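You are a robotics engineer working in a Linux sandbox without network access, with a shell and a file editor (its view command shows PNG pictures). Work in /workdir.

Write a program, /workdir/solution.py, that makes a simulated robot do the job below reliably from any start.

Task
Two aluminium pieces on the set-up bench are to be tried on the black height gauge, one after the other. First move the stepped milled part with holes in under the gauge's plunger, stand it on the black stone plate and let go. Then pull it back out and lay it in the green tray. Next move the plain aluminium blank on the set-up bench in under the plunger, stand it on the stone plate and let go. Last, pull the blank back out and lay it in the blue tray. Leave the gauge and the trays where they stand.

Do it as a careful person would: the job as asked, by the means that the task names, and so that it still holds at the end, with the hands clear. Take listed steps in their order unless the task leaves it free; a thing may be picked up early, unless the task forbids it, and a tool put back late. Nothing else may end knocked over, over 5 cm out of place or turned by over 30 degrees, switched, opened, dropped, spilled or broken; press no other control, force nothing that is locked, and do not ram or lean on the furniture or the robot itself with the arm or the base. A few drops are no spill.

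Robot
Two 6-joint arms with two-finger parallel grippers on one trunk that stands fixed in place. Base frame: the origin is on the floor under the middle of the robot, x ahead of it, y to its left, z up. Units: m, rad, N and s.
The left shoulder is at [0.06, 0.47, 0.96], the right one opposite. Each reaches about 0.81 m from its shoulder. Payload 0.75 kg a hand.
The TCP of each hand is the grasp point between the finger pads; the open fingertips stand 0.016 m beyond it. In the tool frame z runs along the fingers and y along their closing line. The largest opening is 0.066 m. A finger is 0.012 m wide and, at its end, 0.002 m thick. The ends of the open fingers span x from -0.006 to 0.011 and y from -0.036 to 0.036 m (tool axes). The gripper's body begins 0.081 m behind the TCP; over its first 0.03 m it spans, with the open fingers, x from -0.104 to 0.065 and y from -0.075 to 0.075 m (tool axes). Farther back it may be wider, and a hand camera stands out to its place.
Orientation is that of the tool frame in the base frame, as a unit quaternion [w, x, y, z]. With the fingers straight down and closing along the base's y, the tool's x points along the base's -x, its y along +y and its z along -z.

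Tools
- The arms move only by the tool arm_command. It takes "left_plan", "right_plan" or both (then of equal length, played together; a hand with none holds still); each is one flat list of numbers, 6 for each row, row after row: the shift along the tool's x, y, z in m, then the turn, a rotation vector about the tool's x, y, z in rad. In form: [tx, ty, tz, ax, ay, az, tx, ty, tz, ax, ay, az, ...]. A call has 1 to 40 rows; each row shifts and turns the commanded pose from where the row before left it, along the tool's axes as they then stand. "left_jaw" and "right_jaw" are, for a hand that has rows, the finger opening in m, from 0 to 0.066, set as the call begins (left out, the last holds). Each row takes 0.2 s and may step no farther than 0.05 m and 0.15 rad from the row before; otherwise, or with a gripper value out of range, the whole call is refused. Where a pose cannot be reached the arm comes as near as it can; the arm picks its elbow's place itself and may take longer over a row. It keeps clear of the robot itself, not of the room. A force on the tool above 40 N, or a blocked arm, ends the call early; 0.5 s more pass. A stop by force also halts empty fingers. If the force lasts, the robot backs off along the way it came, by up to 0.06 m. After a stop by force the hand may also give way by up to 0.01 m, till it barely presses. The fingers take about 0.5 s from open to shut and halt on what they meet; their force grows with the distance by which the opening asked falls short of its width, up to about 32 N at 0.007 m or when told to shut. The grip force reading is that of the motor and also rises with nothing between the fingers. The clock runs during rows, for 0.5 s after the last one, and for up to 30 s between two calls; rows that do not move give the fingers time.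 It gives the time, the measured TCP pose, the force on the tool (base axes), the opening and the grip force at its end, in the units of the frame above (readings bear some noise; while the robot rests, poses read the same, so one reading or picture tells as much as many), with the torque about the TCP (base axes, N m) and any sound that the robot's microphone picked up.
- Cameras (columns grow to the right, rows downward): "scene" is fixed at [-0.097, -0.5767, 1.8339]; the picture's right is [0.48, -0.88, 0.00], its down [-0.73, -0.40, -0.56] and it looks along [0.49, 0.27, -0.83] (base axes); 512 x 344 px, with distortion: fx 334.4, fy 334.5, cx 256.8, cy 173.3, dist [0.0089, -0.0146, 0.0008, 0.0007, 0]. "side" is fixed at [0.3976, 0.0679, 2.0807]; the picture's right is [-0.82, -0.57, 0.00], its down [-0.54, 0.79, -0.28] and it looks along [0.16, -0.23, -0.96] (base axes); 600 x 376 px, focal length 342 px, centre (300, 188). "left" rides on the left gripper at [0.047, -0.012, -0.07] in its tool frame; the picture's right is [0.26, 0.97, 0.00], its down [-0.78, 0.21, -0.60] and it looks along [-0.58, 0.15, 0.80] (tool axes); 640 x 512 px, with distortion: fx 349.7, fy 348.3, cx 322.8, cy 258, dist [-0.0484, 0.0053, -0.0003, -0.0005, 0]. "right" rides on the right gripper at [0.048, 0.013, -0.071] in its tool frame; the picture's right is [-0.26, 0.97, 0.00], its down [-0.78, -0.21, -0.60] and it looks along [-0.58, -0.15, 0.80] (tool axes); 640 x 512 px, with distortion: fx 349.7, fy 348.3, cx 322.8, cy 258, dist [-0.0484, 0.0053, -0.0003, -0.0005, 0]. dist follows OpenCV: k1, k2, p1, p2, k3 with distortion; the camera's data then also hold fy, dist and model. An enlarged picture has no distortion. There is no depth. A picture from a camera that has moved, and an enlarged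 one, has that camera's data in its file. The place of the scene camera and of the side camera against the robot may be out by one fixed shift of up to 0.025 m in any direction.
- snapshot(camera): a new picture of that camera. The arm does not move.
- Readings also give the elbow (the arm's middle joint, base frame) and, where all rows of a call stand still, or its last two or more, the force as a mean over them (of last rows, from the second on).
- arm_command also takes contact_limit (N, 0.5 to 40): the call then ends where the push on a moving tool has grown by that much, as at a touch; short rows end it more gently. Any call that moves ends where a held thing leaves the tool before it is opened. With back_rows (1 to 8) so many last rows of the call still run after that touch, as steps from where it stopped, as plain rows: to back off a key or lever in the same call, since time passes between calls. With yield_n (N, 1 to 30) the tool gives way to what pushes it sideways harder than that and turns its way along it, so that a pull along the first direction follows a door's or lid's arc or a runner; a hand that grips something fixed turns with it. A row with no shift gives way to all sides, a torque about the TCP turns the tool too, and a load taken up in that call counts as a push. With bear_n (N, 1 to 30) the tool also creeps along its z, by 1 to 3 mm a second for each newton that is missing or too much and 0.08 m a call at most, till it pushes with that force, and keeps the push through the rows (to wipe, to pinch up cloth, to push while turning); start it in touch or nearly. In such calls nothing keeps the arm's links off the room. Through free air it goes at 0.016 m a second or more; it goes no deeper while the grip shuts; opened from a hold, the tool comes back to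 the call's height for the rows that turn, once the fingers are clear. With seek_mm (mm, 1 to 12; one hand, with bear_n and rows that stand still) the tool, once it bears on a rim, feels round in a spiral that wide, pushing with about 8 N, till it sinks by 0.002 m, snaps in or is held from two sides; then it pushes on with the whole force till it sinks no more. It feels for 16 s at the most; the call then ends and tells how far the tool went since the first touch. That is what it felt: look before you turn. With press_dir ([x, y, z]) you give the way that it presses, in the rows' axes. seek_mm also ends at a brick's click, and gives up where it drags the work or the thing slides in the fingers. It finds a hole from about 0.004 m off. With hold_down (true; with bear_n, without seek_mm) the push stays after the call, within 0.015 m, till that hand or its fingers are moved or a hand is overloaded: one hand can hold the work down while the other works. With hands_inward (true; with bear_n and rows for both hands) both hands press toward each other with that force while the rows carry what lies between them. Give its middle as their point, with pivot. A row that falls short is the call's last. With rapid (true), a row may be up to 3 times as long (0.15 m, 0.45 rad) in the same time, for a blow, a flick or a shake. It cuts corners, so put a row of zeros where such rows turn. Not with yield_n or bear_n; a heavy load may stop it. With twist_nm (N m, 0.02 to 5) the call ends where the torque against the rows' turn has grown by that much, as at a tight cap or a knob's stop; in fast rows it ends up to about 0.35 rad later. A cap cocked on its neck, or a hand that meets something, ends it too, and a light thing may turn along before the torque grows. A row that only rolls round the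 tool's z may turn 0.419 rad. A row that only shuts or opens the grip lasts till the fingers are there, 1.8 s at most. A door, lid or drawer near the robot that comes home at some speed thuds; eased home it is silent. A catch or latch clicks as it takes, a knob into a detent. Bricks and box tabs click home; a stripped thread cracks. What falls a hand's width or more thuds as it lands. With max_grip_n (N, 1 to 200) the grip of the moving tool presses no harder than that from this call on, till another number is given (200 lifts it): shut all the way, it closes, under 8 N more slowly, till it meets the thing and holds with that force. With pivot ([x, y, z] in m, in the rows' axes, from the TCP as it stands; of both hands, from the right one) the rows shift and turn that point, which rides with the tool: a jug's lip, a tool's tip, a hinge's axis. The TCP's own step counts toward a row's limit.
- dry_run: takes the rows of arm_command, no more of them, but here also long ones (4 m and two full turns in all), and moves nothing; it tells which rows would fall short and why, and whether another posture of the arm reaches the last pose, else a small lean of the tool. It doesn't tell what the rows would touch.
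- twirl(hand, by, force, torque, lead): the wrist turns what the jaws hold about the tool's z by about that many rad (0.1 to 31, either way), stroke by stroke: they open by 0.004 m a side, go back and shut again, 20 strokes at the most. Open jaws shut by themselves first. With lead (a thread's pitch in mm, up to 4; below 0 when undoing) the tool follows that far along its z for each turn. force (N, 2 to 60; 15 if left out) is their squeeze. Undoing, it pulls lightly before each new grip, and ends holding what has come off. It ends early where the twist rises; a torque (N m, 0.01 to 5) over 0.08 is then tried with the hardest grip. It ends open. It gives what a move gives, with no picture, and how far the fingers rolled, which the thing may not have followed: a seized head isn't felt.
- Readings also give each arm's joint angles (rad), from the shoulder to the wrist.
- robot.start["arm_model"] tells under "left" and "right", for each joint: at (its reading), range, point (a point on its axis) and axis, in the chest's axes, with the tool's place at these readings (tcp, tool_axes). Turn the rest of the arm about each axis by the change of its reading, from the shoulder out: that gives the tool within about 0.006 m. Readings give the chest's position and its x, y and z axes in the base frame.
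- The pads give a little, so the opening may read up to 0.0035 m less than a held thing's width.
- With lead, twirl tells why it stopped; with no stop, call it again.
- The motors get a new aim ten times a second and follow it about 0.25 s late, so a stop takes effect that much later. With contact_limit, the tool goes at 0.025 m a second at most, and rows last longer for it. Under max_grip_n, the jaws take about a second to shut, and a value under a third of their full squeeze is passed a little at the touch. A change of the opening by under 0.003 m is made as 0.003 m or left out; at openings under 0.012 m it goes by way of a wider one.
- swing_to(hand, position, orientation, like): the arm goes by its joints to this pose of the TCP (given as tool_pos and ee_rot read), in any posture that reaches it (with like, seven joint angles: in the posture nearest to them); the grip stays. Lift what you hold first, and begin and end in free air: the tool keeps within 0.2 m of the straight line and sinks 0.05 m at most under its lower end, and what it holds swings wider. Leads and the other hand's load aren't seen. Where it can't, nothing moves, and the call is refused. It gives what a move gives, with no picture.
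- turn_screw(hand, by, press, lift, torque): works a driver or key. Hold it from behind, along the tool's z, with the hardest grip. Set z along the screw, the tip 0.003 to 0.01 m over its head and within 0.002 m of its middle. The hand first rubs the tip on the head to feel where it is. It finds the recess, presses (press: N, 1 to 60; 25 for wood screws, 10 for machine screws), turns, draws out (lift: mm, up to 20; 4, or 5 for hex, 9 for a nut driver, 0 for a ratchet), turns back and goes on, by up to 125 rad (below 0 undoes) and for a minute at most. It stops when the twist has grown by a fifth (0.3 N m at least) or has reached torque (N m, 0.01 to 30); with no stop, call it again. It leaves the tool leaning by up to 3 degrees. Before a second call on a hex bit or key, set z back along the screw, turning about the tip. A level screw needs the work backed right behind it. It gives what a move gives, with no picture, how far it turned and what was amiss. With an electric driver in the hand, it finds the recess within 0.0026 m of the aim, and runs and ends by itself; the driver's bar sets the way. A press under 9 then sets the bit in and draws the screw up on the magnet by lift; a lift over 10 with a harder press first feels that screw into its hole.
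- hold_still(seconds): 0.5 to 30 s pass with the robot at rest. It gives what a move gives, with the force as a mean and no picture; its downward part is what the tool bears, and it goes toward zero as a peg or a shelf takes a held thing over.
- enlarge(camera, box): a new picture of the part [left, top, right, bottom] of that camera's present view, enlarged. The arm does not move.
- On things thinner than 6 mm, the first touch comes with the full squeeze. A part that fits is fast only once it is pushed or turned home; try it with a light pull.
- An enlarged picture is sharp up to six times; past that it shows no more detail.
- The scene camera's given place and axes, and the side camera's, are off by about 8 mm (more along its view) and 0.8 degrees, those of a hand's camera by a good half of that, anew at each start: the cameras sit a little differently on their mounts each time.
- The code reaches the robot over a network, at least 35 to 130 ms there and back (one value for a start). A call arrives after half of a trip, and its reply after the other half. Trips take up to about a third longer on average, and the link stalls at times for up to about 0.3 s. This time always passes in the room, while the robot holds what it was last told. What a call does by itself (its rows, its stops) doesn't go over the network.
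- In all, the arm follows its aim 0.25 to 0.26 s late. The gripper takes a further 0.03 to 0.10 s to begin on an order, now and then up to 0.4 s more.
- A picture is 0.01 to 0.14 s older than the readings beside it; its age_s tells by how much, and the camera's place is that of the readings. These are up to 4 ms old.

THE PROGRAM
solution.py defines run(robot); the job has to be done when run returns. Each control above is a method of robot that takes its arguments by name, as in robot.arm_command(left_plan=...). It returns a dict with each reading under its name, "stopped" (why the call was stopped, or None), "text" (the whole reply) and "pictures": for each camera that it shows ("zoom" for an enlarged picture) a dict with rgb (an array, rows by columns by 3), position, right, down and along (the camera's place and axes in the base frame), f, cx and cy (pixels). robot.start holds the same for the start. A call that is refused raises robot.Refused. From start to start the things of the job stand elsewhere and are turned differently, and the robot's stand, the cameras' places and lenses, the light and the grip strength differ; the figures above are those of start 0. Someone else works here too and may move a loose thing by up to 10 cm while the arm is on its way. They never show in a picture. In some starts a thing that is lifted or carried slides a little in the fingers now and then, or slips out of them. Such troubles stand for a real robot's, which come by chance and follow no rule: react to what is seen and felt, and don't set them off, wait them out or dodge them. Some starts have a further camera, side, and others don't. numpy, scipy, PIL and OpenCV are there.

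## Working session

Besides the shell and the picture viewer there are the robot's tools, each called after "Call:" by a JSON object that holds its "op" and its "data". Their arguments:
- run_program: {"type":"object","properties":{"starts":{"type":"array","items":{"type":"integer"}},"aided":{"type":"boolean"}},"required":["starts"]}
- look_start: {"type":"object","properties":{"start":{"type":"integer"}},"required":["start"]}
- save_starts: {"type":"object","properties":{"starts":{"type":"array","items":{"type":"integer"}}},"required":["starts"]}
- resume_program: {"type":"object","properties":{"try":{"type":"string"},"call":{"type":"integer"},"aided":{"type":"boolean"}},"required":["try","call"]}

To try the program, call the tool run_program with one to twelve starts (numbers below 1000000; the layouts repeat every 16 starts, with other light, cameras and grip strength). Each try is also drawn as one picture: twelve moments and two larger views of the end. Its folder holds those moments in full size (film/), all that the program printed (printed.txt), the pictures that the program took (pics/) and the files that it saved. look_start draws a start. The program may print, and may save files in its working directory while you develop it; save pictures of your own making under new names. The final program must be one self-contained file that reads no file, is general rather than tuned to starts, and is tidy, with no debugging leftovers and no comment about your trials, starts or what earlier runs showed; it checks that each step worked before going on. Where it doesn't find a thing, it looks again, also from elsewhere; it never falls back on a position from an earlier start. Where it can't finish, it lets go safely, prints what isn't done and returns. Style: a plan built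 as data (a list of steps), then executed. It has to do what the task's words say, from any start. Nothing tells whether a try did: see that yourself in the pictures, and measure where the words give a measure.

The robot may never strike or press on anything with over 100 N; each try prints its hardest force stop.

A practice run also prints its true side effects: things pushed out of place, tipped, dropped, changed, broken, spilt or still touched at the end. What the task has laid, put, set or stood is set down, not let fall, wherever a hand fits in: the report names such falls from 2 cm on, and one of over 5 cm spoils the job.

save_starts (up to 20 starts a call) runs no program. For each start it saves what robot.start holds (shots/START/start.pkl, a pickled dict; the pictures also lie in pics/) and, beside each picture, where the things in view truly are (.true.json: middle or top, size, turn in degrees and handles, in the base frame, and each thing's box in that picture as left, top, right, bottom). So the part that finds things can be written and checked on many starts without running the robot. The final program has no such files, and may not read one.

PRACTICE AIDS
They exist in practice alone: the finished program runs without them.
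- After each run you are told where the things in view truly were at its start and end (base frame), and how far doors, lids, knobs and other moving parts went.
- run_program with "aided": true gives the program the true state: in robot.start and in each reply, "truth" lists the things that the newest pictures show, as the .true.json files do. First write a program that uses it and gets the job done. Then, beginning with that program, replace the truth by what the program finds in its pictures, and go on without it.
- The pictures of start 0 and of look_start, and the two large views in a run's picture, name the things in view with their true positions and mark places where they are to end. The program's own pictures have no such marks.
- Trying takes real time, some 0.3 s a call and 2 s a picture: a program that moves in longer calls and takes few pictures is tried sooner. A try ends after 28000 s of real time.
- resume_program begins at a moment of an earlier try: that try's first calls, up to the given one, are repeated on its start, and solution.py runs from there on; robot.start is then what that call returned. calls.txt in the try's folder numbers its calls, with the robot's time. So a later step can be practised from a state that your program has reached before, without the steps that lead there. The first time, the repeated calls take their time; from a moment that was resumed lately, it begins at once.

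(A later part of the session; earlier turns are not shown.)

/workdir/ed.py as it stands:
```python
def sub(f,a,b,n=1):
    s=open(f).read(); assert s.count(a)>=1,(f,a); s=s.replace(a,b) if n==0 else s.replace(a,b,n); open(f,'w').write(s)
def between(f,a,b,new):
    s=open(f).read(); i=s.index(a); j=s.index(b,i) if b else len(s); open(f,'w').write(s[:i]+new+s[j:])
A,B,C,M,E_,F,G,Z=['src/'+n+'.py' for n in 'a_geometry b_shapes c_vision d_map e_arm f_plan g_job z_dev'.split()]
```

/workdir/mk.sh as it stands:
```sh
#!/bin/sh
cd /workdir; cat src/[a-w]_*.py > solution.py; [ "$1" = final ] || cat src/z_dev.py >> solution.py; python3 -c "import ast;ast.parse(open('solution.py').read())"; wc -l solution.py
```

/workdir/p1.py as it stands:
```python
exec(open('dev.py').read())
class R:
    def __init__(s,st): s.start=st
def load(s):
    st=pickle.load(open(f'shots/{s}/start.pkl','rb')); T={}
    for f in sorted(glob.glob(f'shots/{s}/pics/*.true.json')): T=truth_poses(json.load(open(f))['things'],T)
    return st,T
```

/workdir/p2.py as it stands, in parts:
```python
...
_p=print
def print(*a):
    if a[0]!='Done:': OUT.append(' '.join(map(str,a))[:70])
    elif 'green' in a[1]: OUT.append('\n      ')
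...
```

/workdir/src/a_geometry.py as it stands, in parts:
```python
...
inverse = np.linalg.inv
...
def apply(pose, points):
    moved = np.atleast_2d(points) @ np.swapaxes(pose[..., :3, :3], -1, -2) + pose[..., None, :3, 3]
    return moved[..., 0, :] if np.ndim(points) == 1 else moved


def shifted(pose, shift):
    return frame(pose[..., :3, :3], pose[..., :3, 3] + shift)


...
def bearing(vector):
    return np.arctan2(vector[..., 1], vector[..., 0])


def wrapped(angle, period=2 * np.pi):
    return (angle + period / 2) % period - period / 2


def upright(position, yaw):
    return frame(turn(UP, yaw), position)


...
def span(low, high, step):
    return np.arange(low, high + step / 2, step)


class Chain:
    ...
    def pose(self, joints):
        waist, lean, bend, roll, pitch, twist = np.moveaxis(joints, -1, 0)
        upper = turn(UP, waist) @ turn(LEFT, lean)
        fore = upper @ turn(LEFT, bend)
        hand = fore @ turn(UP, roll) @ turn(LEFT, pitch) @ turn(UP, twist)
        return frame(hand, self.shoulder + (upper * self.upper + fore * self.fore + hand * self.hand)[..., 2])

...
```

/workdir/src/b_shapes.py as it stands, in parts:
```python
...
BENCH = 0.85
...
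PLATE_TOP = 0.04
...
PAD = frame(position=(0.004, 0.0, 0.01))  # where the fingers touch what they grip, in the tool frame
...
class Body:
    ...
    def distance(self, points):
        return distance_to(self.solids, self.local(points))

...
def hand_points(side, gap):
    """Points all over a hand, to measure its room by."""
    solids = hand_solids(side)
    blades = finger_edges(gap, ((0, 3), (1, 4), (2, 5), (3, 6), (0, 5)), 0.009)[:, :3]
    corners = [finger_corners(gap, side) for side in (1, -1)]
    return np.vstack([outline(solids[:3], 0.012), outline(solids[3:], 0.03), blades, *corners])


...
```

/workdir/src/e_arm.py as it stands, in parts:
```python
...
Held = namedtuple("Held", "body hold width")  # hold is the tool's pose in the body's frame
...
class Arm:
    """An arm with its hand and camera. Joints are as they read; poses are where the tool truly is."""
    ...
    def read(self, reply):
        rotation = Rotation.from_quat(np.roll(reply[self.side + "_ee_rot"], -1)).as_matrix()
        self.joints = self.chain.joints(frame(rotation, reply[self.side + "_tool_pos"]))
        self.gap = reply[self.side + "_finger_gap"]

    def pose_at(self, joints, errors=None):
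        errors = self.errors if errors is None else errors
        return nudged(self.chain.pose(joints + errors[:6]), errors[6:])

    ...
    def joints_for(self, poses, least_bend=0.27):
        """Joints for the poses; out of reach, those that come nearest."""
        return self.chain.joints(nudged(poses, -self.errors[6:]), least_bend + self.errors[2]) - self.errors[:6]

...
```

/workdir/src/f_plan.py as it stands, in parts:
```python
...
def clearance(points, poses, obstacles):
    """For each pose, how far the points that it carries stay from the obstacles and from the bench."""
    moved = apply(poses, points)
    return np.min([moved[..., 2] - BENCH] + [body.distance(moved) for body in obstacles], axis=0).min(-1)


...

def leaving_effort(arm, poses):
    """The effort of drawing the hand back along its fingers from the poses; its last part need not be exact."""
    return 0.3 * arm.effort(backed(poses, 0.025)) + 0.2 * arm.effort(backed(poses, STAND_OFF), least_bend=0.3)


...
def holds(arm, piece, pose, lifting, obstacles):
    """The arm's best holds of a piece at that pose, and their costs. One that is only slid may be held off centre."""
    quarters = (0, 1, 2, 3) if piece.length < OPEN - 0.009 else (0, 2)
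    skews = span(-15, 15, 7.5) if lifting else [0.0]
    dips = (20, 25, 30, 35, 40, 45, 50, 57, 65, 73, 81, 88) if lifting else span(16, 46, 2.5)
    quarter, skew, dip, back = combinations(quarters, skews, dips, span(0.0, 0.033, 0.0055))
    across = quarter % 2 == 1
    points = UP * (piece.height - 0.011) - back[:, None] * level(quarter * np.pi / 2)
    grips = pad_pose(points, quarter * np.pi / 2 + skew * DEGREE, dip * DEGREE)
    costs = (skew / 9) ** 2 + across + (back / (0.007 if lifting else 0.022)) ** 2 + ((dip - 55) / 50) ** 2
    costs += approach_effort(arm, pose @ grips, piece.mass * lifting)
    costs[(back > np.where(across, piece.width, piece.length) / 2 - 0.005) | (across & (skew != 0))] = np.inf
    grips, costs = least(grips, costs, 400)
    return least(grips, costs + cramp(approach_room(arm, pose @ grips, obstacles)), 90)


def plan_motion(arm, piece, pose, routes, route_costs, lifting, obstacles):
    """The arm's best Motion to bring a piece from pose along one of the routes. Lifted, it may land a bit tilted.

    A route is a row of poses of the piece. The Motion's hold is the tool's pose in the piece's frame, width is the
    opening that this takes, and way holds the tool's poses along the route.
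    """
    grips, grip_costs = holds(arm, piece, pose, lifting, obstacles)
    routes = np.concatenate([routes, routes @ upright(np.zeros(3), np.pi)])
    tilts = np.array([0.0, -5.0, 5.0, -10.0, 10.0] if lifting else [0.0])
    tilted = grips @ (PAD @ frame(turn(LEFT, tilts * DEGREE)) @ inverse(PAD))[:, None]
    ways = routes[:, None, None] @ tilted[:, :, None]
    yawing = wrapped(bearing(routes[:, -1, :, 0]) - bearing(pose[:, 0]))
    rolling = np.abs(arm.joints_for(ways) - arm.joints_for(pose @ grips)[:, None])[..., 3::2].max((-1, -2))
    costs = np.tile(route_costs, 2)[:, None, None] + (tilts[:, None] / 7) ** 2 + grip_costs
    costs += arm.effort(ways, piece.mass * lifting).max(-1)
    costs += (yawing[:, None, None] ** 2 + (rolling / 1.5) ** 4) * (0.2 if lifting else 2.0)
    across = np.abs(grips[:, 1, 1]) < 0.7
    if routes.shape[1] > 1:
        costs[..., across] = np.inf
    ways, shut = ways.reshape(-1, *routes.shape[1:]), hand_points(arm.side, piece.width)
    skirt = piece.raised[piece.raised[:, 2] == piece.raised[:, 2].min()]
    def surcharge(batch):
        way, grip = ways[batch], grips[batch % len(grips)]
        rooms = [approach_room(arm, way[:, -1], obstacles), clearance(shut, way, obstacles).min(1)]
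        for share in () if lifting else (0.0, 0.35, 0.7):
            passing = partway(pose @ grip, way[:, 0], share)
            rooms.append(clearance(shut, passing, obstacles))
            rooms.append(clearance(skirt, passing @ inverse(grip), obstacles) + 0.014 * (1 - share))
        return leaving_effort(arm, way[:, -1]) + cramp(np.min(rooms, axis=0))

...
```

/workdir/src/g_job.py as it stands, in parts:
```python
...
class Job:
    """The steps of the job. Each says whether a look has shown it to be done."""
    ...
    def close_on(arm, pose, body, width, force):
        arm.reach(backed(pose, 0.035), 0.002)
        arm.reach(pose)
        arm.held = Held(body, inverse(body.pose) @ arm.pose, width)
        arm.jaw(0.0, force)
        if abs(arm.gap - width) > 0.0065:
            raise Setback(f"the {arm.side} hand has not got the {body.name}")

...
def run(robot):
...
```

```bash
cd /workdir && cat > p3.py <<'E'
import sys
ARGS=sys.argv[1:]; sys.argv=sys.argv[:1]
exec(open('p2.py').read())
_f0=Arm.follow
def f2(self,route,pace,learn=True):
    _f0(self,route,pace,learn)
    if self.held and self.held.body is not J.gauge:
        P=self.pose_at(route); pts=apply(P,hand_points(self.side,self.gap)); b=J.things['blue tray']; d=b.distance(pts)
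        i=np.unravel_index(d.argmin(),d.shape)
        _p('  ',len(route),(d.min(1)*1e3).round(0)[::max(1,len(route)//6)],(hand_points(self.side,self.gap)[i[1]]*1e3).round(0),'z',(P[-1,2,3]*1e3).round(0),'bend %.2f'%route[-1,2])
Arm.follow=f2
_sl=Job.slide
def sl(s,a,w): _p('slide'); _sl(s,a,w); raise SystemExit
Job.slide=sl
st,T=load(int(ARGS[0]))
for k,v in T.items(): _p(k,(v[:3,3]*1e3).round(0),np.degrees(bearing(v[:,0])).round(0))
run(R(st))
E
python3 p3.py 8; python3 - <<'E'
exec(open('/workdir/p1.py').read())
for s in range(16):
    st,T=load(s); print(s,' '.join(f"{k[:3]}({v[0,3]:.2f},{v[1,3]:.2f};{np.degrees(wrapped(bearing(v[:,0]),np.pi)):.0f})" for k,v in sorted(T.items())), 'side' in st['pictures'])
E
```

```text
milled [ 638. -200.  854.] -90.0
gauge [648.  75. 850.] 0.0
green [640. 417. 850.] 104.0
blank [ 636. -460.  850.] 156.0
blue [ 668. -150.  850.] -90.0
   3 [15. 19. 24.] [ 56.  22. -63.] z 913.0 bend 0.74
   6 [19. 20. 23. 26. 26. 26.] [ 66.  22. -63.] z 911.0 bend 0.86
   6 [24. 23. 23. 26. 27. 28.] [ 66.  22. -63.] z 925.0 bend 0.88
   5 [34. 40. 40. 40. 40.] [ 66.  22. -63.] z 945.0 bend 0.81
   5 [40. 40. 40. 40. 40.] [-104.  -21. -120.] z 945.0 bend 0.67
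   2 [40. 36.] [ 66.   2. -63.] z 931.0 bend 0.69
   1 [26.] [ 66.   2. -63.] z 921.0 bend 0.70
slide
   4 [7. 7. 7. 7.] [ 66.  12. -63.] z 924.0 bend 0.69
   4 [7. 7. 7. 7.] [ 66.  22. -63.] z 924.0 bend 0.35
0 bla(0.64,-0.71;-82) blu(0.65,-0.40;-90) gau(0.63,-0.17;0) gre(0.65,0.14;3) mil(0.62,-0.45;-90) True
1 bla(0.55,-0.51;-52) blu(0.64,-0.29;-90) gau(0.62,-0.07;0) gre(0.60,0.27;84) mil(0.61,-0.34;90) True
2 bla(0.59,-0.42;-15) blu(0.64,-0.22;-90) gau(0.62,0.01;0) gre(0.59,0.43;-89) mil(0.61,-0.27;90) True
3 bla(0.56,-0.43;-5) blu(0.64,-0.19;-90) gau(0.62,0.03;0) gre(0.61,0.35;-5) mil(0.61,-0.24;-90) True
4 bla(0.58,-0.51;13) blu(0.64,-0.22;-90) gau(0.62,0.01;0) gre(0.60,0.41;12) mil(0.61,-0.27;90) True
5 bla(0.60,-0.45;-55) blu(0.59,-0.25;-90) gau(0.57,-0.03;0) gre(0.60,0.26;-88) mil(0.56,-0.30;90) True
6 bla(0.61,-0.42;-88) blu(0.69,-0.15;-90) gau(0.67,0.08;0) gre(0.65,0.45;-5) mil(0.66,-0.20;90) True
7 bla(0.68,-0.33;-69) blu(0.66,-0.10;-90) gau(0.64,0.12;0) gre(0.66,0.42;-90) mil(0.63,-0.15;90) True
8 bla(0.64,-0.46;-24) blu(0.67,-0.15;-90) gau(0.65,0.07;0) gre(0.64,0.42;-76) mil(0.64,-0.20;-90) True
9 bla(0.67,-0.46;-37) blu(0.67,-0.15;-90) gau(0.65,0.07;0) gre(0.61,0.41;81) mil(0.64,-0.20;90) True
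10 bla(0.59,-0.48;-53) blu(0.64,-0.23;-90) gau(0.62,-0.01;0) gre(0.64,0.28;-90) mil(0.61,-0.28;-90) True
11 bla(0.62,-0.47;80) blu(0.60,-0.25;-90) gau(0.58,-0.03;0) gre(0.60,0.27;-90) mil(0.57,-0.30;90) True
12 bla(0.57,-0.44;-89) blu(0.61,-0.15;-90) gau(0.59,0.07;0) gre(0.61,0.38;86) mil(0.58,-0.20;-90) True
13 bla(0.66,-0.47;77) blu(0.64,-0.26;-90) gau(0.62,-0.04;0) gre(0.61,0.32;-17) mil(0.61,-0.31;90) True
14 bla(0.61,-0.48;6) blu(0.64,-0.21;-90) gau(0.62,0.02;0) gre(0.61,0.39;5) mil(0.61,-0.26;-90) True
15 bla(0.73,-0.43;-17) blu(0.64,-0.26;-90) gau(0.62,-0.03;0) gre(0.62,0.33;-83) mil(0.61,-0.31;-90) True
```

```bash
cd /workdir && cat > p3.py <<'E'
import sys
ARGS=sys.argv[1:]; sys.argv=sys.argv[:1]
exec(open('p2.py').read())
_b=Job.best_motion
def b(s,piece,pose,goals,lifting=True):
    m=_b(s,piece,pose,goals,lifting)
    if piece.name=='blank': _p('lift' if lifting else 'slide',(pose[:2,3]*1e3).round(),np.degrees(bearing(pose[:,0])).round(),'goalmin %.1f'%goals[1].min(),'cost %.1f'%m.cost, m.arm and ((m.goal[:2,3]*1e3).round(),np.degrees(bearing(m.goal[:,0])).round(),m.arm.joints_for(pose@m.hold)[2].round(2)))
    return m
Job.best_motion=b
st,T=load(int(ARGS[0]))
run(R(st))
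E
python3 p3.py 7
```

```text
lift [ 675. -326.] 111.0 goalmin 16.9 cost 36.2 (array([578.,  75.]), np.float64(-158.0), np.float64(0.48))
lift [ 675. -326.] 111.0 goalmin 0.0 cost 15.7 (array([ 675., -326.]), np.float64(163.0), np.float64(0.44))
slide [ 675. -326.] 111.0 goalmin 0.0 cost inf None
lift [ 675. -326.] 163.0 goalmin 16.9 cost 21.4 (array([578.,  75.]), np.float64(-150.0), np.float64(1.31))
lift [ 675. -326.] 111.0 goalmin 16.9 cost 36.2 (array([578.,  75.]), np.float64(-158.0), np.float64(0.48))
lift [ 675. -326.] 111.0 goalmin 0.0 cost 15.7 (array([ 675., -326.]), np.float64(163.0), np.float64(0.44))
slide [ 675. -326.] 111.0 goalmin 0.0 cost inf None
lift [ 675. -326.] 163.0 goalmin 16.9 cost 21.4 (array([578.,  75.]), np.float64(-150.0), np.float64(1.31))
lift [579.  77.] -158.0 goalmin 0.0 cost 5.9 (array([ 614., -100.]), np.float64(180.0), np.float64(0.65))
lift [579.  77.] -158.0 goalmin 0.0 cost 5.9 (array([ 614., -100.]), np.float64(180.0), np.float64(0.65))
```

```bash
cd /workdir && python3 - <<'E'
from ed import *
sub(F,"    skews = span(-15, 15, 7.5) if lifting else [0.0]\n","    skews = span(-15, 15, 7.5) if lifting or pose[2, 3] < BENCH + PLATE_TOP / 2 else [0.0]\n")
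sub(F,'''def leaving_effort(arm, poses):''','''def squared(hold):
    """A hold of a piece once the shutting fingers have turned the piece square to them."""
    pad = (hold @ PAD)[..., :3, 3]
    return upright(pad, -wrapped(bearing(hold[..., 1]), np.pi / 2)) @ shifted(hold, -pad)


def leaving_effort(arm, poses):''')
sub(F,"    tilted = grips @ (PAD @","    tilted = squared(grips) @ (PAD @")
sub(F,"clearance(skirt, passing @ inverse(grip), obstacles)","clearance(skirt, passing @ inverse(squared(grip)), obstacles)")
sub(F,'''    yawing = wrapped(bearing(routes[:, -1, :, 0]) - bearing(pose[:, 0]))
''','''    yawing = wrapped(bearing(routes[:, -1, :, 0]) - bearing(pose[:, 0]))
''')
sub(G,'''        arm.held = Held(body, inverse(body.pose) @ arm.pose, width)
''','''        hold = inverse(body.pose) @ arm.pose
        arm.held = Held(body, squared(hold) if isinstance(body, Piece) else hold, width)
''')
E
./mk.sh; (python3 p2.py 1 2 3 4 7 > o1.txt 2>&1 &  python3 p2.py 6 13 14 15  > o2.txt 2>&1; wait); cat o1.txt o2.txt
```

```text
1638 solution.py
1 [24s] Cr c23 d45/45 h0 b0 (-44,-34;60) m15ga e.83/.80/1.11 p.62 | Wr c23 d44/44 h0 b22 (-7,-10;55) m8gaH e1.22/.50/1.02 p.48 | Sr c0 d36/36 h0 b5 (-44,-34;60) m13ga e1.04/1.04/1.27 p.49 | Cl c8 d20/30 h-90 b6 (-44,5;-81) m10beH e.58/.57/1.73 p.38 | 
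       | Cr c18 d45/45 h0 b0 (-44,-42;0) m15gaH e1.66/.99/1.03 p.79 | Wr c18 d36/36 h0 b16 (-6,-1;10) m10gaH e1.20/.63/1.00 p.51 | Sr c1 d28/28 h0 b0 (-44,-42;0) m14gaH e1.02/1.02/1.23 p.57 | Cr c0 d45/45 h0 b0 (0,0;-15) m13gaH e1.01/.97/1.23 p.64
2 [13s] Cr c3 d40/40 h0 b0 (-44,-34;67) m15gaH e.83/.81/.86 p.68 | P | Sr c2 d28/28 h0 b11 (-2,-6;70) m13gaH e1.10/.65/.66 p.54 | Sl c6 d26/26 h-90 b0 (-44,38;75) m16gaH e.79/.79/1.16 p.47 | Cl c1 d45/45 h-90 b0 (0,0;-59) m15grH e.88/.84/1.58 p.62 | 
       | Cr c1 d35/35 h0 b0 (-52,-34;15) m17gaH e1.78/.96/.99 p.41 | P | Sr c1 d28/28 h0 b5 (0,0;20) m15gaH e1.13/.72/.73 p.49 | Sr c1 d28/28 h0 b5 (-52,-34;15) m13ga e.76/.76/1.11 p.42 | Cr c0 d40/40 h0 b0 (0,-0;0) m13bl e.89/.86/1.23 p.48
3 [13s] Cr c3 d30/30 h0 b0 (-44,-34;67) m14be e.84/.83/.91 p.55 | P | Sr c3 d21/21 h0 b11 (-2,-6;70) m10blH e1.03/.63/.63 p.58 | Sl c6 d26/26 h-90 b0 (-44,38;75) m16gaH e.94/.94/1.27 p.43 | Cl c1 d45/45 h-90 b0 (0,0;-65) m15grH e1.01/.98/1.41 p.65 | 
       | Cr c3 d30/30 h-8 b0 (-52,-34;15) m12be e1.97/.89/.92 p.48 | P | Sr c1 d21/21 h0 b6 (0,0;20) m13gaH e1.11/.65/.65 p.50 | Sr c1 d21/21 h0 b6 (-52,-34;15) m15ga e.64/.64/1.05 p.52 | Cr c1 d35/35 h0 b0 (22,0;0) m16blH e.82/.79/1.10 p.51
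4 [14s] Cr c3 d35/35 h0 b0 (-44,-34;67) m15gaH e.84/.83/.93 p.61 | P | Sr c2 d26/26 h0 b11 (-2,-6;70) m13gaH e1.04/.68/.69 p.66 | Sr c1 d26/26 h0 b11 (-44,-34;75) m12gaH e.66/.66/1.00 p.72 | Cl c2 d30/35 h-90 b0 (0,0;-63) m13gr e.73/.71/1.62 p.63 | 
       | Cr c2 d35/35 h0 b0 (-44,-42;60) m17gaH e1.86/1.01/1.04 p.31 | P | Sr c1 d31/31 h0 b5 (0,0;60) m14gaH e1.12/.67/.68 p.45 | Sr c1 d26/26 h0 b6 (-52,-34;75) m16ga e.70/.70/1.02 p.55 | Cr c0 d35/35 h0 b0 (0,-0;75) m14bl e.88/.86/.90 p.73
7 [15s] Cr c36 d35/30 h-90 b5 (-60,-50;-30) m14bl e1.15/.59/.62 p.21 | Wl c25 d41/41 h0 b22 (-6,1;-5) m6gaH e1.29/.43/1.06 p.28 | Sl c0 d33/33 h0 b11 (-44,46;0) m14gaH e1.10/1.10/1.39 p.59 | Cl c0 d45/45 h0 b0 (0,0;30) m15grH e1.16/1.14/1.24 p.68 | 
       | Sr c7 d41/41 h15 b0 (17,-226;-17) m14bl e.43/.43/1.16 p.60 | Cr c21 d30/25 h0 b6 (-60,-50;30) m12be e1.31/.66/.68 p.40 | P | Sr c11 d16/16 h0 b33 (-10,-6;30) m18gaH e.98/.33/.33 p.38 | Sr c11 d16/16 h0 b27 (-60,-50;22) m21ga e.32/.32/.85 p.33 | Cr c6 d25/30 h7 b6 (-44,-0;0) m12beH e.69/.67/1.06 p.35
6 [10s] Cr c21 d30/25 h-15 b6 (-60,-50;60) m12bl e.77/.75/.77 p.41 | P | Sr c11 d26/26 h0 b22 (-12,-14;50) m16gaH e.84/.32/.33 p.37 | Sr c8 d24/24 h0 b22 (-60,-50;67) m17gaH e.40/.40/.80 p.35 | Cl c1 d35/35 h-90 b0 (0,0;-65) m14grH e.86/.83/1.50 p.44 | 
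       | Cr c16 d30/25 h-8 b6 (-60,-50;60) m12be e.89/.74/.77 p.41 | P | Sr c8 d16/16 h0 b22 (-7,-10;55) m5bl e1.02/.40/.40 p.32 | Sr c8 d21/21 h0 b22 (-60,-50;68) m16blH e.33/.33/.83 p.39 | Cr c4 d25/30 h-8 b0 (0,-0;45) m8blH e.70/.68/.94 p.38
13 [14s] Cr c3 d45/45 h0 b0 (-44,-34;67) m15gaH e.83/.80/.94 p.75 | P | Sr c2 d36/36 h0 b16 (0,0;65) m13gaH e1.17/.81/.81 p.61 | Sl c3 d26/26 h-90 b0 (-44,38;75) m13ga e.55/.55/.93 p.47 | Cl c1 d35/35 h-90 b0 (0,0;-77) m14grH e.81/.78/1.54 p.55 | 
       | Cr c3 d35/35 h-7 b0 (-52,-34;75) m17gaH e.71/.69/1.04 p.77 | P | Sr c1 d31/31 h0 b5 (0,0;70) m14gaH e1.08/.73/.74 p.73 | Sr c1 d28/28 h0 b5 (-44,-34;90) m16gaH e.68/.68/.78 p.81 | Cr c1 d35/35 h-7 b0 (0,0;75) m14bl e.82/.80/.94 p.97
14 [13s] Cr c3 d35/35 h0 b0 (-44,-34;67) m15gaH e.84/.82/.90 p.61 | P | Sr c3 d26/26 h0 b11 (-2,-6;70) m13gaH e1.04/.64/.64 p.58 | Sl c6 d26/26 h-90 b0 (-44,38;75) m16gaH e.85/.85/1.21 p.47 | Cl c1 d45/45 h-90 b0 (0,0;-70) m15gr e.93/.90/1.55 p.51 | 
       | Cr c3 d30/30 h7 b0 (-52,-42;67) m12be e1.79/1.02/1.05 p.37 | P | Sr c1 d28/28 h0 b5 (0,0;60) m11gaH e1.05/.67/.68 p.48 | Sr c1 d31/31 h0 b5 (-44,-42;60) m14ga e.63/.63/1.10 p.41 | Cr c0 d40/40 h0 b0 (0,-0;60) m17blH e.87/.84/1.08 p.59
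15 [14s] Cr c3 d45/45 h0 b0 (-44,-34;67) m15gaH e.83/.80/.91 p.75 | P | Sr c2 d36/36 h0 b16 (0,0;65) m13gaH e1.07/.78/.79 p.67 | Sl c3 d26/26 h-90 b0 (-44,38;75) m14ga e.59/.59/.97 p.48 | Cl c1 d35/35 h-90 b0 (0,0;-53) m14gr e.86/.83/1.26 p.64 | 
       | Cr c1 d45/45 h0 b0 (-52,-34;15) m14bl e.96/.92/1.01 p.55 | P | Sr c1 d26/26 h0 b0 (0,0;15) m15gaH e1.29/.89/.89 p.48 | Sr c1 d28/28 h0 b5 (-52,-34;15) m13ga e.93/.93/1.28 p.43 | Cr c0 d45/45 h0 b0 (0,0;0) m17bl e.98/.96/1.26 p.46
```

Call:
{"op": "run_program", "data": {"starts": [32,33,39], "aided": true}}

```text
start 32: the program ran to its end; ended at 543 s after 184 calls; force stops 0; side effects: none; picture: runs/016_start32/film.png
truly, at the start (base frame, m): milled part middle [0.622, -0.45, 0.873], turned -180.0 degrees; gauge plate top [0.632, -0.175, 0.89], turned -90.0 degrees; green parts tray top [0.647, 0.144, 0.854], turned -177.0 degrees; aluminium blank middle [0.635, -0.707, 0.87], turned 8.0 degrees; blue blank tray top [0.652, -0.4, 0.854], turned -90.0 degrees; gauge plunger middle [0.632, -0.175, 1.081], slid to -0.0 (shut 0.0, open 0.07); height gauge middle [0.632, -0.14, 0.995], turned -90.0 degrees; blue blank tray middle [0.652, -0.4, 0.861], turned -90.0 degrees
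truly, at the end (base frame, m): milled part middle [0.643, -0.134, 0.909], turned -175.0 degrees; gauge plate top [0.668, -0.173, 0.89], turned -83.0 degrees; green parts tray top [0.647, 0.144, 0.854], turned -177.0 degrees; aluminium blank middle [0.635, -0.707, 0.87], turned 8.0 degrees; blue blank tray top [0.652, -0.4, 0.854], turned -90.0 degrees; blue blank tray middle [0.652, -0.4, 0.861], turned -90.0 degrees; gauge plunger middle [0.668, -0.173, 1.081], slid to -0.0 (shut 0.0, open 0.07)
truly, parts that move: gauge plunger slides from 0 (shut) to 70 (open) mm: -0 at the start, -0 to -0 on the way, -0 at the end; gauge data button slides from 0 (shut) to 2 (open) mm: -0 at the start, -0 to -0 on the way, -0 at the end; bench vise right jaw slides from 0 (shut) to 6 (open) mm: 0 at the start, 0 to 0 on the way, 0 at the end; bench vise left jaw slides from 0 (shut) to 6 (open) mm: 0 at the start, 0 to 0 on the way, 0 at the end; bench vise lever turns from -35 (shut) to 35 (open) degrees: 35 at the start, 35 to 35 on the way, 35 at the end
Setback: there is no free way for the milled part
Setback: the milled part had to be stood before the plunger again
Setback: the right hand has not got the milled part
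Not done: move the milled part in under the plunger and let go; pull the milled part back out; lay the milled part in the green tray; stand the blank on the stone plate; move the blank in under the plunger and let go; pull the blank back out; lay the blank in the blue tray

start 33: the program ran to its end; ended at 467 s after 167 calls; force stops 0; side effects: none; picture: runs/016_start33/film.png
truly, at the start (base frame, m): milled part middle [0.61, -0.343, 0.873], turned -180.0 degrees; gauge plate top [0.62, -0.068, 0.89], turned -90.0 degrees; green parts tray top [0.604, 0.265, 0.854], turned 84.0 degrees; aluminium blank middle [0.547, -0.514, 0.87], turned 38.0 degrees; blue blank tray top [0.64, -0.293, 0.854], turned -90.0 degrees; gauge plunger middle [0.62, -0.068, 1.081], slid to -0.0 (shut 0.0, open 0.07); height gauge middle [0.62, -0.033, 0.995], turned -90.0 degrees; blue blank tray middle [0.64, -0.293, 0.861], turned -90.0 degrees; green parts tray middle [0.604, 0.265, 0.861], turned 84.0 degrees
truly, at the end (base frame, m): milled part middle [0.617, -0.104, 0.909], turned -145.0 degrees; gauge plate top [0.623, -0.062, 0.89], turned -90.0 degrees; green parts tray top [0.604, 0.265, 0.854], turned 84.0 degrees; aluminium blank middle [0.547, -0.514, 0.87], turned 38.0 degrees; blue blank tray top [0.64, -0.293, 0.854], turned -90.0 degrees; green parts tray middle [0.604, 0.265, 0.861], turned 84.0 degrees; blue blank tray middle [0.64, -0.293, 0.861], turned -90.0 degrees; start button middle [-0.025, -0.698, 1.105], slid to -0.0 (shut 0.0, open 0.004)
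truly, parts that move: gauge plunger slides from 0 (shut) to 70 (open) mm: -0 at the start, -0 to 0.2 on the way, -0 at the end; bench vise right jaw slides from 0 (shut) to 6 (open) mm: 0 at the start, 0 to 0 on the way, 0 at the end; start button slides from 0 (shut) to 4 (open) mm: -0 at the start, -0 to -0 on the way, -0 at the end; gauge data button slides from 0 (shut) to 2 (open) mm: -0 at the start, -0 to -0 on the way, -0 at the end; bench vise lever turns from -35 (shut) to 35 (open) degrees: 35 at the start, 35 to 35 on the way, 35 at the end; bench vise left jaw slides from 0 (shut) to 6 (open) mm: 0 at the start, 0 to 0 on the way, 0 at the end; parts scale tare button slides from 0 (shut) to 2 (open) mm: -0 at the start, -0 to -0 on the way, -0 at the end
Setback: the right hand has not got the milled part
Setback: the milled part had to be stood before the plunger again
Setback: there is no free way for the milled part
Not done: move the milled part in under the plunger and let go; pull the milled part back out; lay the milled part in the green tray; stand the blank on the stone plate; move the blank in under the plunger and let go; pull the blank back out; lay the blank in the blue tray

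start 39: the program ran to its end; ended at 1148 s after 416 calls; force stops 28, the hardest at 40 N; side effects: none; picture: runs/016_start39/film.png
truly, at the start (base frame, m): milled part middle [0.628, -0.15, 0.873], turned -180.0 degrees; gauge plate top [0.638, 0.125, 0.89], turned -90.0 degrees; green parts tray top [0.658, 0.42, 0.854], turned -90.0 degrees; aluminium blank middle [0.675, -0.326, 0.87], turned 22.0 degrees; blue blank tray top [0.658, -0.1, 0.854], turned -90.0 degrees; gauge plunger middle [0.638, 0.125, 1.081], slid to -0.0 (shut 0.0, open 0.07); gauge data button middle [0.638, 0.107, 1.044], slid to -0.0 (shut 0.0, open 0.002); height gauge middle [0.638, 0.16, 0.995], turned -90.0 degrees
truly, at the end (base frame, m): milled part middle [0.658, 0.424, 0.873], turned -60.0 degrees; gauge plate top [0.638, 0.125, 0.89], turned -90.0 degrees; green parts tray top [0.658, 0.42, 0.854], turned -90.0 degrees; aluminium blank middle [0.582, 0.078, 0.91], turned 123.0 degrees; blue blank tray top [0.658, -0.1, 0.854], turned -90.0 degrees; green parts tray middle [0.658, 0.42, 0.861], turned -90.0 degrees; gauge plunger middle [0.638, 0.125, 1.081], slid to -0.0 (shut 0.0, open 0.07)
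truly, parts that move: gauge plunger slides from 0 (shut) to 70 (open) mm: -0 at the start, -0 to 33.3 on the way, -0 at the end; gauge data button slides from 0 (shut) to 2 (open) mm: -0 at the start, -0 to -0 on the way, -0 at the end; bench vise right jaw slides from 0 (shut) to 6 (open) mm: 0 at the start, 0 to 0 on the way, 0 at the end; bench vise left jaw slides from 0 (shut) to 6 (open) mm: 0 at the start, 0 to 0 on the way, 0 at the end; bench vise lever turns from -35 (shut) to 35 (open) degrees: 35 at the start, 35 to 35 on the way, 35 at the end
Setback: the right arm was held up: stopped in row 10 (right hand): the force on the tool passed its limit at 40 N (the readings are from after the stop); the commanded pose is now the measured one
Setback: the right arm was held up: stopped in row 8 (right hand): the force on the tool passed its limit at 40 N (the readings are from after the stop); the commanded pose is now the measured one
Setback: the right arm was held up: stopped in row 5 (right hand): the force on the tool passed its limit at 40 N (the readings are from after the stop); the commanded pose is now the measured one
Setback: the right arm was held up: stopped in row 8 (right hand): the force on the tool passed its limit at 40 N (the readings are from after the stop); the commanded pose is now the measured one
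Setback: the right arm was held up: stopped in row 8 (right hand): the force on the tool passed its limit at 40 N (the readings are from after the stop); the commanded pose is now the measured one
Setback: the right arm was held up: stopped in row 6 (right hand): the force on the tool passed its limit at 40 N (the readings are from after the stop); the commanded pose is now the measured one
Not done: lay the blank in the blue tray
```

```bash
cd /workdir && cut -c1-170 runs/016_start32/ev.txt | head -70
```

```text
[6] Done: bring the arms to rest
[9] found blue tray q0.68 scene  
[10] found gauge q0.72 scene est 0,0;-1 
[11] found green tray q0.83 scene est 19,321;2 
[14] found milled part q0.81 side est -12,-279;90 true -10,-275;-90 z0.854 tilt0
[14] found blank q0.82 scene est -2,-534;-83 true 3,-532;-82 z0.850 tilt0
[14] Done: find the gauge, the trays and the pieces
[16]   see r gauge q0.80 jump -24,-9,6   
[18]   see r gauge q0.80 jump -1,-2,-3   
[18] PLAN milled Cr c21 d45/45 h-7 b0 ga(-44,-34;52)
[20]   see r milled q0.72 jump 4,-3,0 est -13,-277;90 true -10,-275;-90 z0.854 tilt0 
[20] PLAN milled Cr c21 d45/45 h-7 b0 ga(-44,-34;52)
[22]     settle r 0 err -0,-1,3 bend 0.68 pitch 1.58 F 23,-7,-2
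[23]   see r milled q0.73 jump 5,-2,-2 est -13,-277;90 true -10,-275;-90 z0.854 tilt0 
[24]     settle r 0 err 0,0,1 bend 0.71 pitch 1.53 F 25,-6,-1
[26]     settle r 1 err 0,0,-0 bend 0.76 pitch 1.45 F 0,-2,-8
[27]    jaw r 28 32.6
[30]     settle r 2 err 1,-1,2 bend 0.73 pitch 1.48 F 29,-5,-4
[35]   glance q0.78 jump 1,4,1 true -48,-34;52 z0.901 tilt3 est -48,-30,60
[37]     settle r 1 err 0,2,0 bend 1.32 pitch 0.60 F -6,0,8
[39]    jaw r 66 0.0
[43]   see r milled q0.73 jump -2,-4,-0 est -46,-34;53 true -44,-36;53 z0.890 tilt0 
[43] Done: stand the milled part on the stone plate
[43] PLAN milled Wr c20 d44/43 h0 b22 ga(-7,-10;55)
[45]   see r milled q0.75 jump -0,-0,-0 est -45,-35;53 true -44,-36;53 z0.890 tilt0 
[45] PLAN milled Wr c20 d44/43 h0 b22 ga(-7,-10;55)
[48]     settle r 1 err 1,1,2 bend 1.51 pitch 0.65 F 2,0,-7
[49]   see r milled q0.57 jump 2,0,0 est -45,-34;52 true -44,-36;53 z0.890 tilt0 
[50]     settle r 0 err -1,-1,-0 bend 1.49 pitch 0.63 F -13,-5,2
[55]     settle r 4 err 1,-0,-0 bend 1.42 pitch 0.58 F -12,-3,1
[56]    jaw r 28 32.9
[62]   glance q0.70 jump 2,1,-1 true -34,10;55 z0.890 tilt66 est -48,23,66
[63]     settle r 1 err 1,-1,2 bend 0.75 pitch 1.44 F 16,2,-6
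[72]     settle r 4 err -3,3,-1 bend 1.17 pitch 0.69 F -13,14,-5
[74]    jaw r 66 0.7
[78]   see r milled q0.75 jump -70,-61,1 est -9,-20;-78 true -12,-19;-78 z0.890 tilt0 
[78] PLAN milled Cr c22 d20/20 h-90 b0 ga(-44,-34;52)
[80]   see r milled q0.74 jump -1,-1,0 est -8,-20;-77 true -12,-19;-78 z0.890 tilt0 
[80] PLAN milled Cr c22 d20/20 h-90 b0 ga(-44,-34;52)
[84]     settle r 2 err 0,-0,1 bend 1.67 pitch 0.49 F 11,6,-8
[85]   see r milled FAIL jump 0,0,0 est -8,-20;-77 true -12,-19;-78 z0.890 tilt0 
[87]   see r milled q0.71 jump -3,-3,1 est -10,-19;-78 true -12,-19;-78 z0.890 tilt0 
[87] PLAN milled Cr c22 d20/20 h-90 b0 ga(-44,-34;52)
[90]     settle r 1 err 1,0,1 bend 1.67 pitch 0.48 F 1,-2,-8
[91]   see r milled FAIL jump 0,0,0 est -10,-19;-78 true -12,-19;-78 z0.890 tilt0 
[93]   see r milled q0.68 jump -3,-2,-0 est -13,-19;-78 true -12,-19;-78 z0.890 tilt0 
[93] PLAN milled Cr c22 d20/20 h-90 b0 ga(-44,-34;52)
[95]     settle r 0 err 1,-2,-1 bend 1.67 pitch 0.49 F -13,-7,2
[96]   see r milled q0.50 jump -2,-4,-1 est -13,-19;-79 true -12,-19;-78 z0.890 tilt0 
[97]     settle r 0 err -1,-1,-0 bend 1.62 pitch 0.47 F -12,-6,4
[98]     settle r 0 err 0,0,-1 bend 1.48 pitch 0.43 F -13,-6,4
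[99]    jaw r 54 32.8
[99] Setback: there is no free way for the milled part
[102]    jaw r 66 0.1
[104] PLAN milled Cr c22 d20/20 h-90 b0 ga(-44,-34;52)
[106]   see r milled q0.72 jump -2,-2,0 est -22,-18;-79 true -20,-17;-78 z0.890 tilt0 
[106] PLAN milled Cr c22 d20/20 h-90 b0 ga(-44,-34;53)
[108]     settle r 0 err -0,-0,1 bend 1.70 pitch 0.51 F -13,-6,3
[109]   see r milled q0.50 jump -2,-3,-0 est -22,-18;-79 true -20,-17;-78 z0.890 tilt0 
[110]     settle r 0 err -0,1,1 bend 1.64 pitch 0.50 F -13,-7,2
[111]     settle r 0 err -0,-0,-0 bend 1.51 pitch 0.46 F -13,-6,4
[112]    jaw r 54 33.3
[114]     settle r 1 err 0,-1,-1 bend 1.50 pitch 0.43 F 4,1,-10
[118]   glance q0.71 jump 2,-1,-0 true -42,-36;54 z0.902 tilt0 est -42,-36,52
[120]     settle r 1 err 0,1,2 bend 0.95 pitch 1.31 F 0,1,-9
[122]    jaw r 66 0.1
[126]   see r milled q0.72 jump 1,-5,1 est -42,-33;53 true -42,-33;54 z0.890 tilt0 
[126] Setback: the milled part had to be stood before the plunger again
[126] PLAN milled Wr c20 d41/41 h0 b22 ga(-7,-10;55)
[128]   see r milled q0.71 jump -0,-0,-0 est -43,-33;54 true -42,-33;54 z0.890 tilt0 
```

View /workdir/runs/016_start32/film.png

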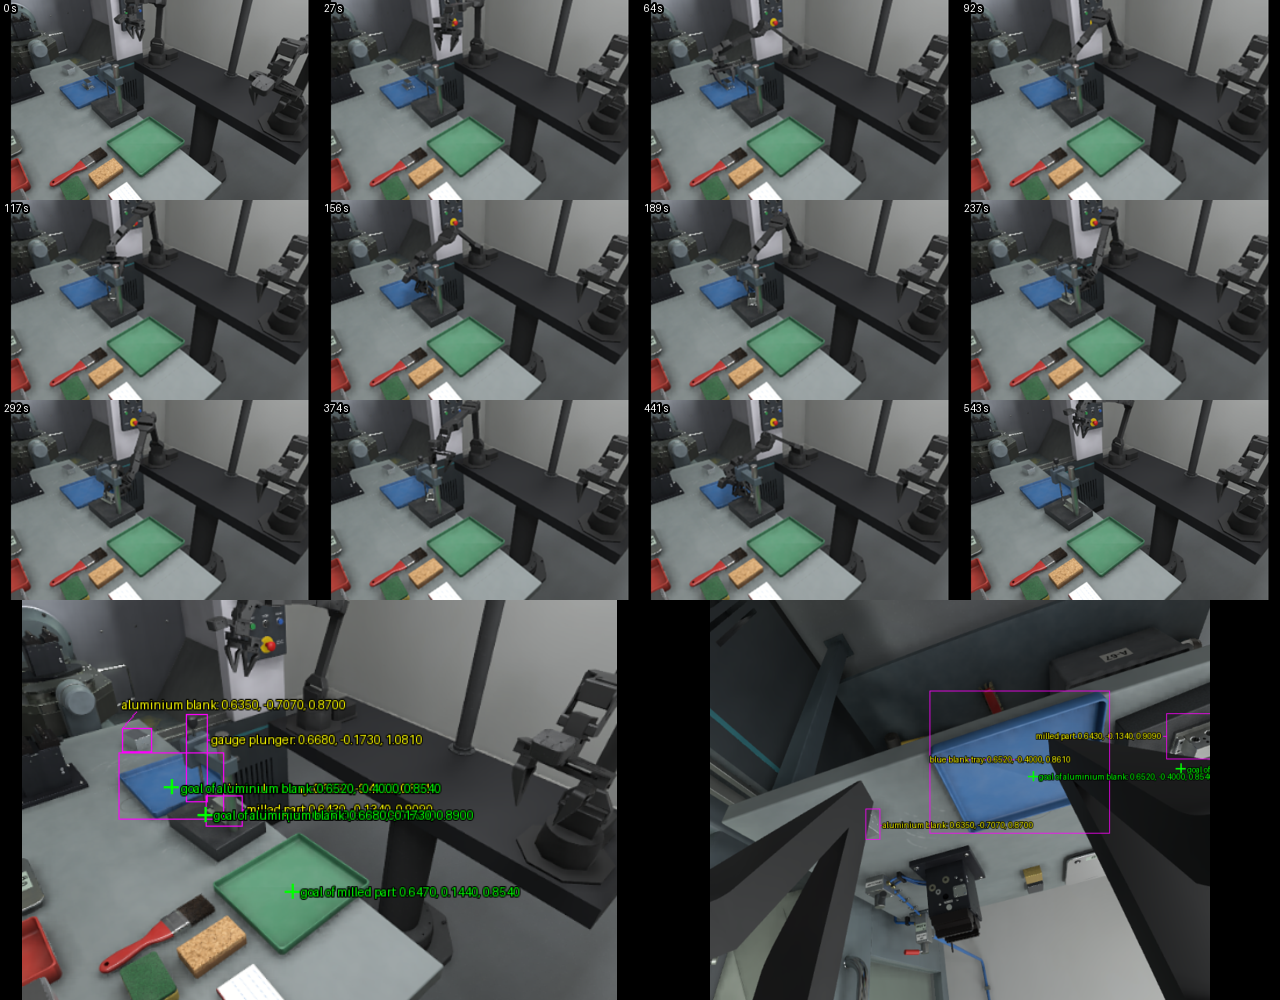

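```bash
cd /workdir && grep -v settle runs/016_start39/ev.txt | cut -c1-140 | sed -n 8,62p; echo; grep -v settle runs/016_start33/ev.txt | cut -c1-140 | sed -n 18,36p
```

```text
[14]   see r gauge q0.83 jump -24,6,7   
[16]   see r gauge q0.74 jump 2,-3,-1   
[16] PLAN milled Cr c38 d35/30 h90 b5 ga(-60,-50;-30)
[18]   see r milled q0.69 jump -1,7,2 est -10,-279;-90 true -10,-275;-90 z0.854 tilt0 
[18] PLAN milled Cr c38 d35/30 h90 b5 ga(-60,-50;-30)
[21]   see r milled q0.67 jump -2,1,-5 est -10,-278;-90 true -10,-275;-90 z0.854 tilt0 
[28]    jaw r 54 28.1
[35]   glance q0.71 jump 3,0,-0 true -60,-46;-30 z0.907 tilt5 est -56,-47,59
[40]    jaw r 66 0.0
[44]   see r milled q0.63 jump -1,1,0 est -61,-44;-30 true -61,-43;-31 z0.890 tilt0 
[44] Done: stand the milled part on the stone plate
[44] PLAN milled Wl c24 d41/41 h0 b22 ga(-6,1;-5)
[48]   see l gauge q0.81 jump 5,6,-0   
[50]   see l gauge q0.83 jump -0,-1,-0   
[52]   see l milled q0.69 jump 1,1,1 est -61,-44;-30 true -61,-43;-31 z0.890 tilt0 
[52] PLAN milled Wl c24 d41/41 h0 b22 ga(-6,1;-5)
[55]   see l milled q0.65 jump 1,1,0 est -61,-44;-30 true -61,-43;-31 z0.890 tilt0 
[59]    jaw l 28 27.7
[66]   glance q0.79 jump 0,0,-1 true -1,37;-6 z0.890 tilt65 est 1,56,61
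[69] STOP stopped in row 24 (left hand): the force on the tool passed its limit at 40 N (the readings are from after the {} [0.693]
[71] STOP stopped in row 6 (left hand): the force on the tool passed its limit at 40 N (the readings are from after the  {} [0.675]
[83]    jaw l 66 0.0
[87]   see l milled q0.65 jump -0,2,1 est -11,-7;-6 true -10,-5;-6 z0.890 tilt0 plunger 0.008
[87] Done: move the milled part in under the plunger and let go
[87] PLAN milled Sl c1 d36/36 h0 b16 ga(-44,46;0)
[89]   see l milled q0.65 jump 0,0,-0 est -11,-6;-6 true -10,-5;-6 z0.890 tilt0 plunger 0.008
[89] PLAN milled Sl c1 d36/36 h0 b16 ga(-44,46;0)
[92]   see l milled q0.70 jump -0,-1,0 est -11,-6;-6 true -10,-5;-6 z0.890 tilt0 plunger 0.008
[100]    jaw l 28 28.0
[102]   glance q0.89 jump 0,0,-1 true -28,19;-4 z0.890 tilt0 est -29,17,41
[109]    jaw l 66 0.0
[113]   see l milled q0.68 jump 1,2,0 est -43,48;-0 true -42,49;0 z0.890 tilt0 
[113] Done: pull the milled part back out
[115]   see l green  q0.96 jump -1,0,2   
[115] PLAN milled Cl c0 d45/45 h0 b0 gr(0,0;30)
[117]   see l milled q0.69 jump 0,-0,-0 est -43,48;-0 true -42,49;0 z0.890 tilt0 
[117] PLAN milled Cl c0 d45/45 h0 b0 gr(0,0;30)
[121]   see l milled q0.62 jump 0,-1,-0 est -43,48;0 true -42,49;0 z0.890 tilt0 
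[125]    jaw l 28 28.0
[131]   glance none true 19,297;30 z0.873 tilt0 est 17,298,24
[134]    jaw l 66 0.1
[138]   see l milled q0.62 jump 2,2,2 est 17,300;29 true 20,299;30 z0.854 tilt0 
[138] Done: lay the milled part in the green tray
[138] PLAN blank Sr c7 d38/38 h15 b0 bl(11,-233;-17)
[141]   see r blank q0.78 jump 4,-8,-1 est 37,-456;-68 true 37,-451;-68 z0.850 tilt0 
[141] PLAN blank Sr c7 d38/38 h15 b0 bl(15,-228;-17)
[144]   see r blank q0.92 jump 1,-2,-2 est 39,-456;-68 true 37,-451;-68 z0.850 tilt0 
[149]    jaw r 51 27.4
[150] STOP stopped in row 9 (right hand): the force on the tool passed its limit at 40 N (the readings are from after the {} [0.586]
[152] STOP stopped in row 7 (right hand): the force on the tool passed its limit at 40 N (the readings are from after the {} [0.602]
[154] STOP stopped in row 10 (right hand): the force on the tool passed its limit at 40 N (the readings are from after th {} [0.632]
[155] Setback: the right arm was held up: stopped in row 10 (right hand): the force on the tool passed its limit at 40 N (the readings are f
[158]    jaw r 66 0.1
[160] PLAN blank Sr c3 d44/44 h8 b0 bl(17,-227;-2)
[162]   see r blank q0.67 jump 6,-5,1 est 42,-455;-57 true 38,-450;-56 z0.850 tilt0 

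[42] Done: stand the milled part on the stone plate
[42] PLAN milled Wr c23 d38/38 h0 b22 ga(-6,-10;60)
[44]   see r milled q0.74 jump 0,-0,0 est -45,-38;60 true -44,-38;59 z0.890 tilt0 
[44] PLAN milled Wr c23 d38/38 h0 b22 ga(-6,-10;60)
[48]   see r milled q0.64 jump -0,-0,0 est -45,-38;59 true -44,-38;59 z0.890 tilt0 
[51]    jaw r 27 26.6
[57]   glance none true -37,9;61 z0.890 tilt66 est -53,19,66
[72]    jaw r 66 0.6
[76]   see r milled q0.74 jump -85,-71,-1 est -15,-9;-55 true -14,-7;-55 z0.890 tilt0 
[76] PLAN milled Cr c30 d40/40 h-90 b6 ga(-44,-34;75)
[78]   see r milled q0.77 jump 0,-0,0 est -15,-9;-55 true -14,-7;-55 z0.890 tilt0 
[78] PLAN milled Cr c30 d40/40 h-90 b6 ga(-44,-34;75)
[83]   see r milled q0.67 jump -1,0,-0 est -15,-9;-55 true -14,-7;-55 z0.890 tilt0 
[91]    jaw r 30 27.0
[91] Setback: the right hand has not got the milled part
[92]    jaw r 66 0.0
[94] PLAN milled Cr c30 d40/40 h-90 b6 ga(-44,-34;75)
[96]   see r milled q0.66 jump 94,79,-0 est -21,2;45 true -20,2;46 z0.890 tilt0 
[96] PLAN milled Cr c25 d30/30 h7 b0 ga(-44,-34;60)
```

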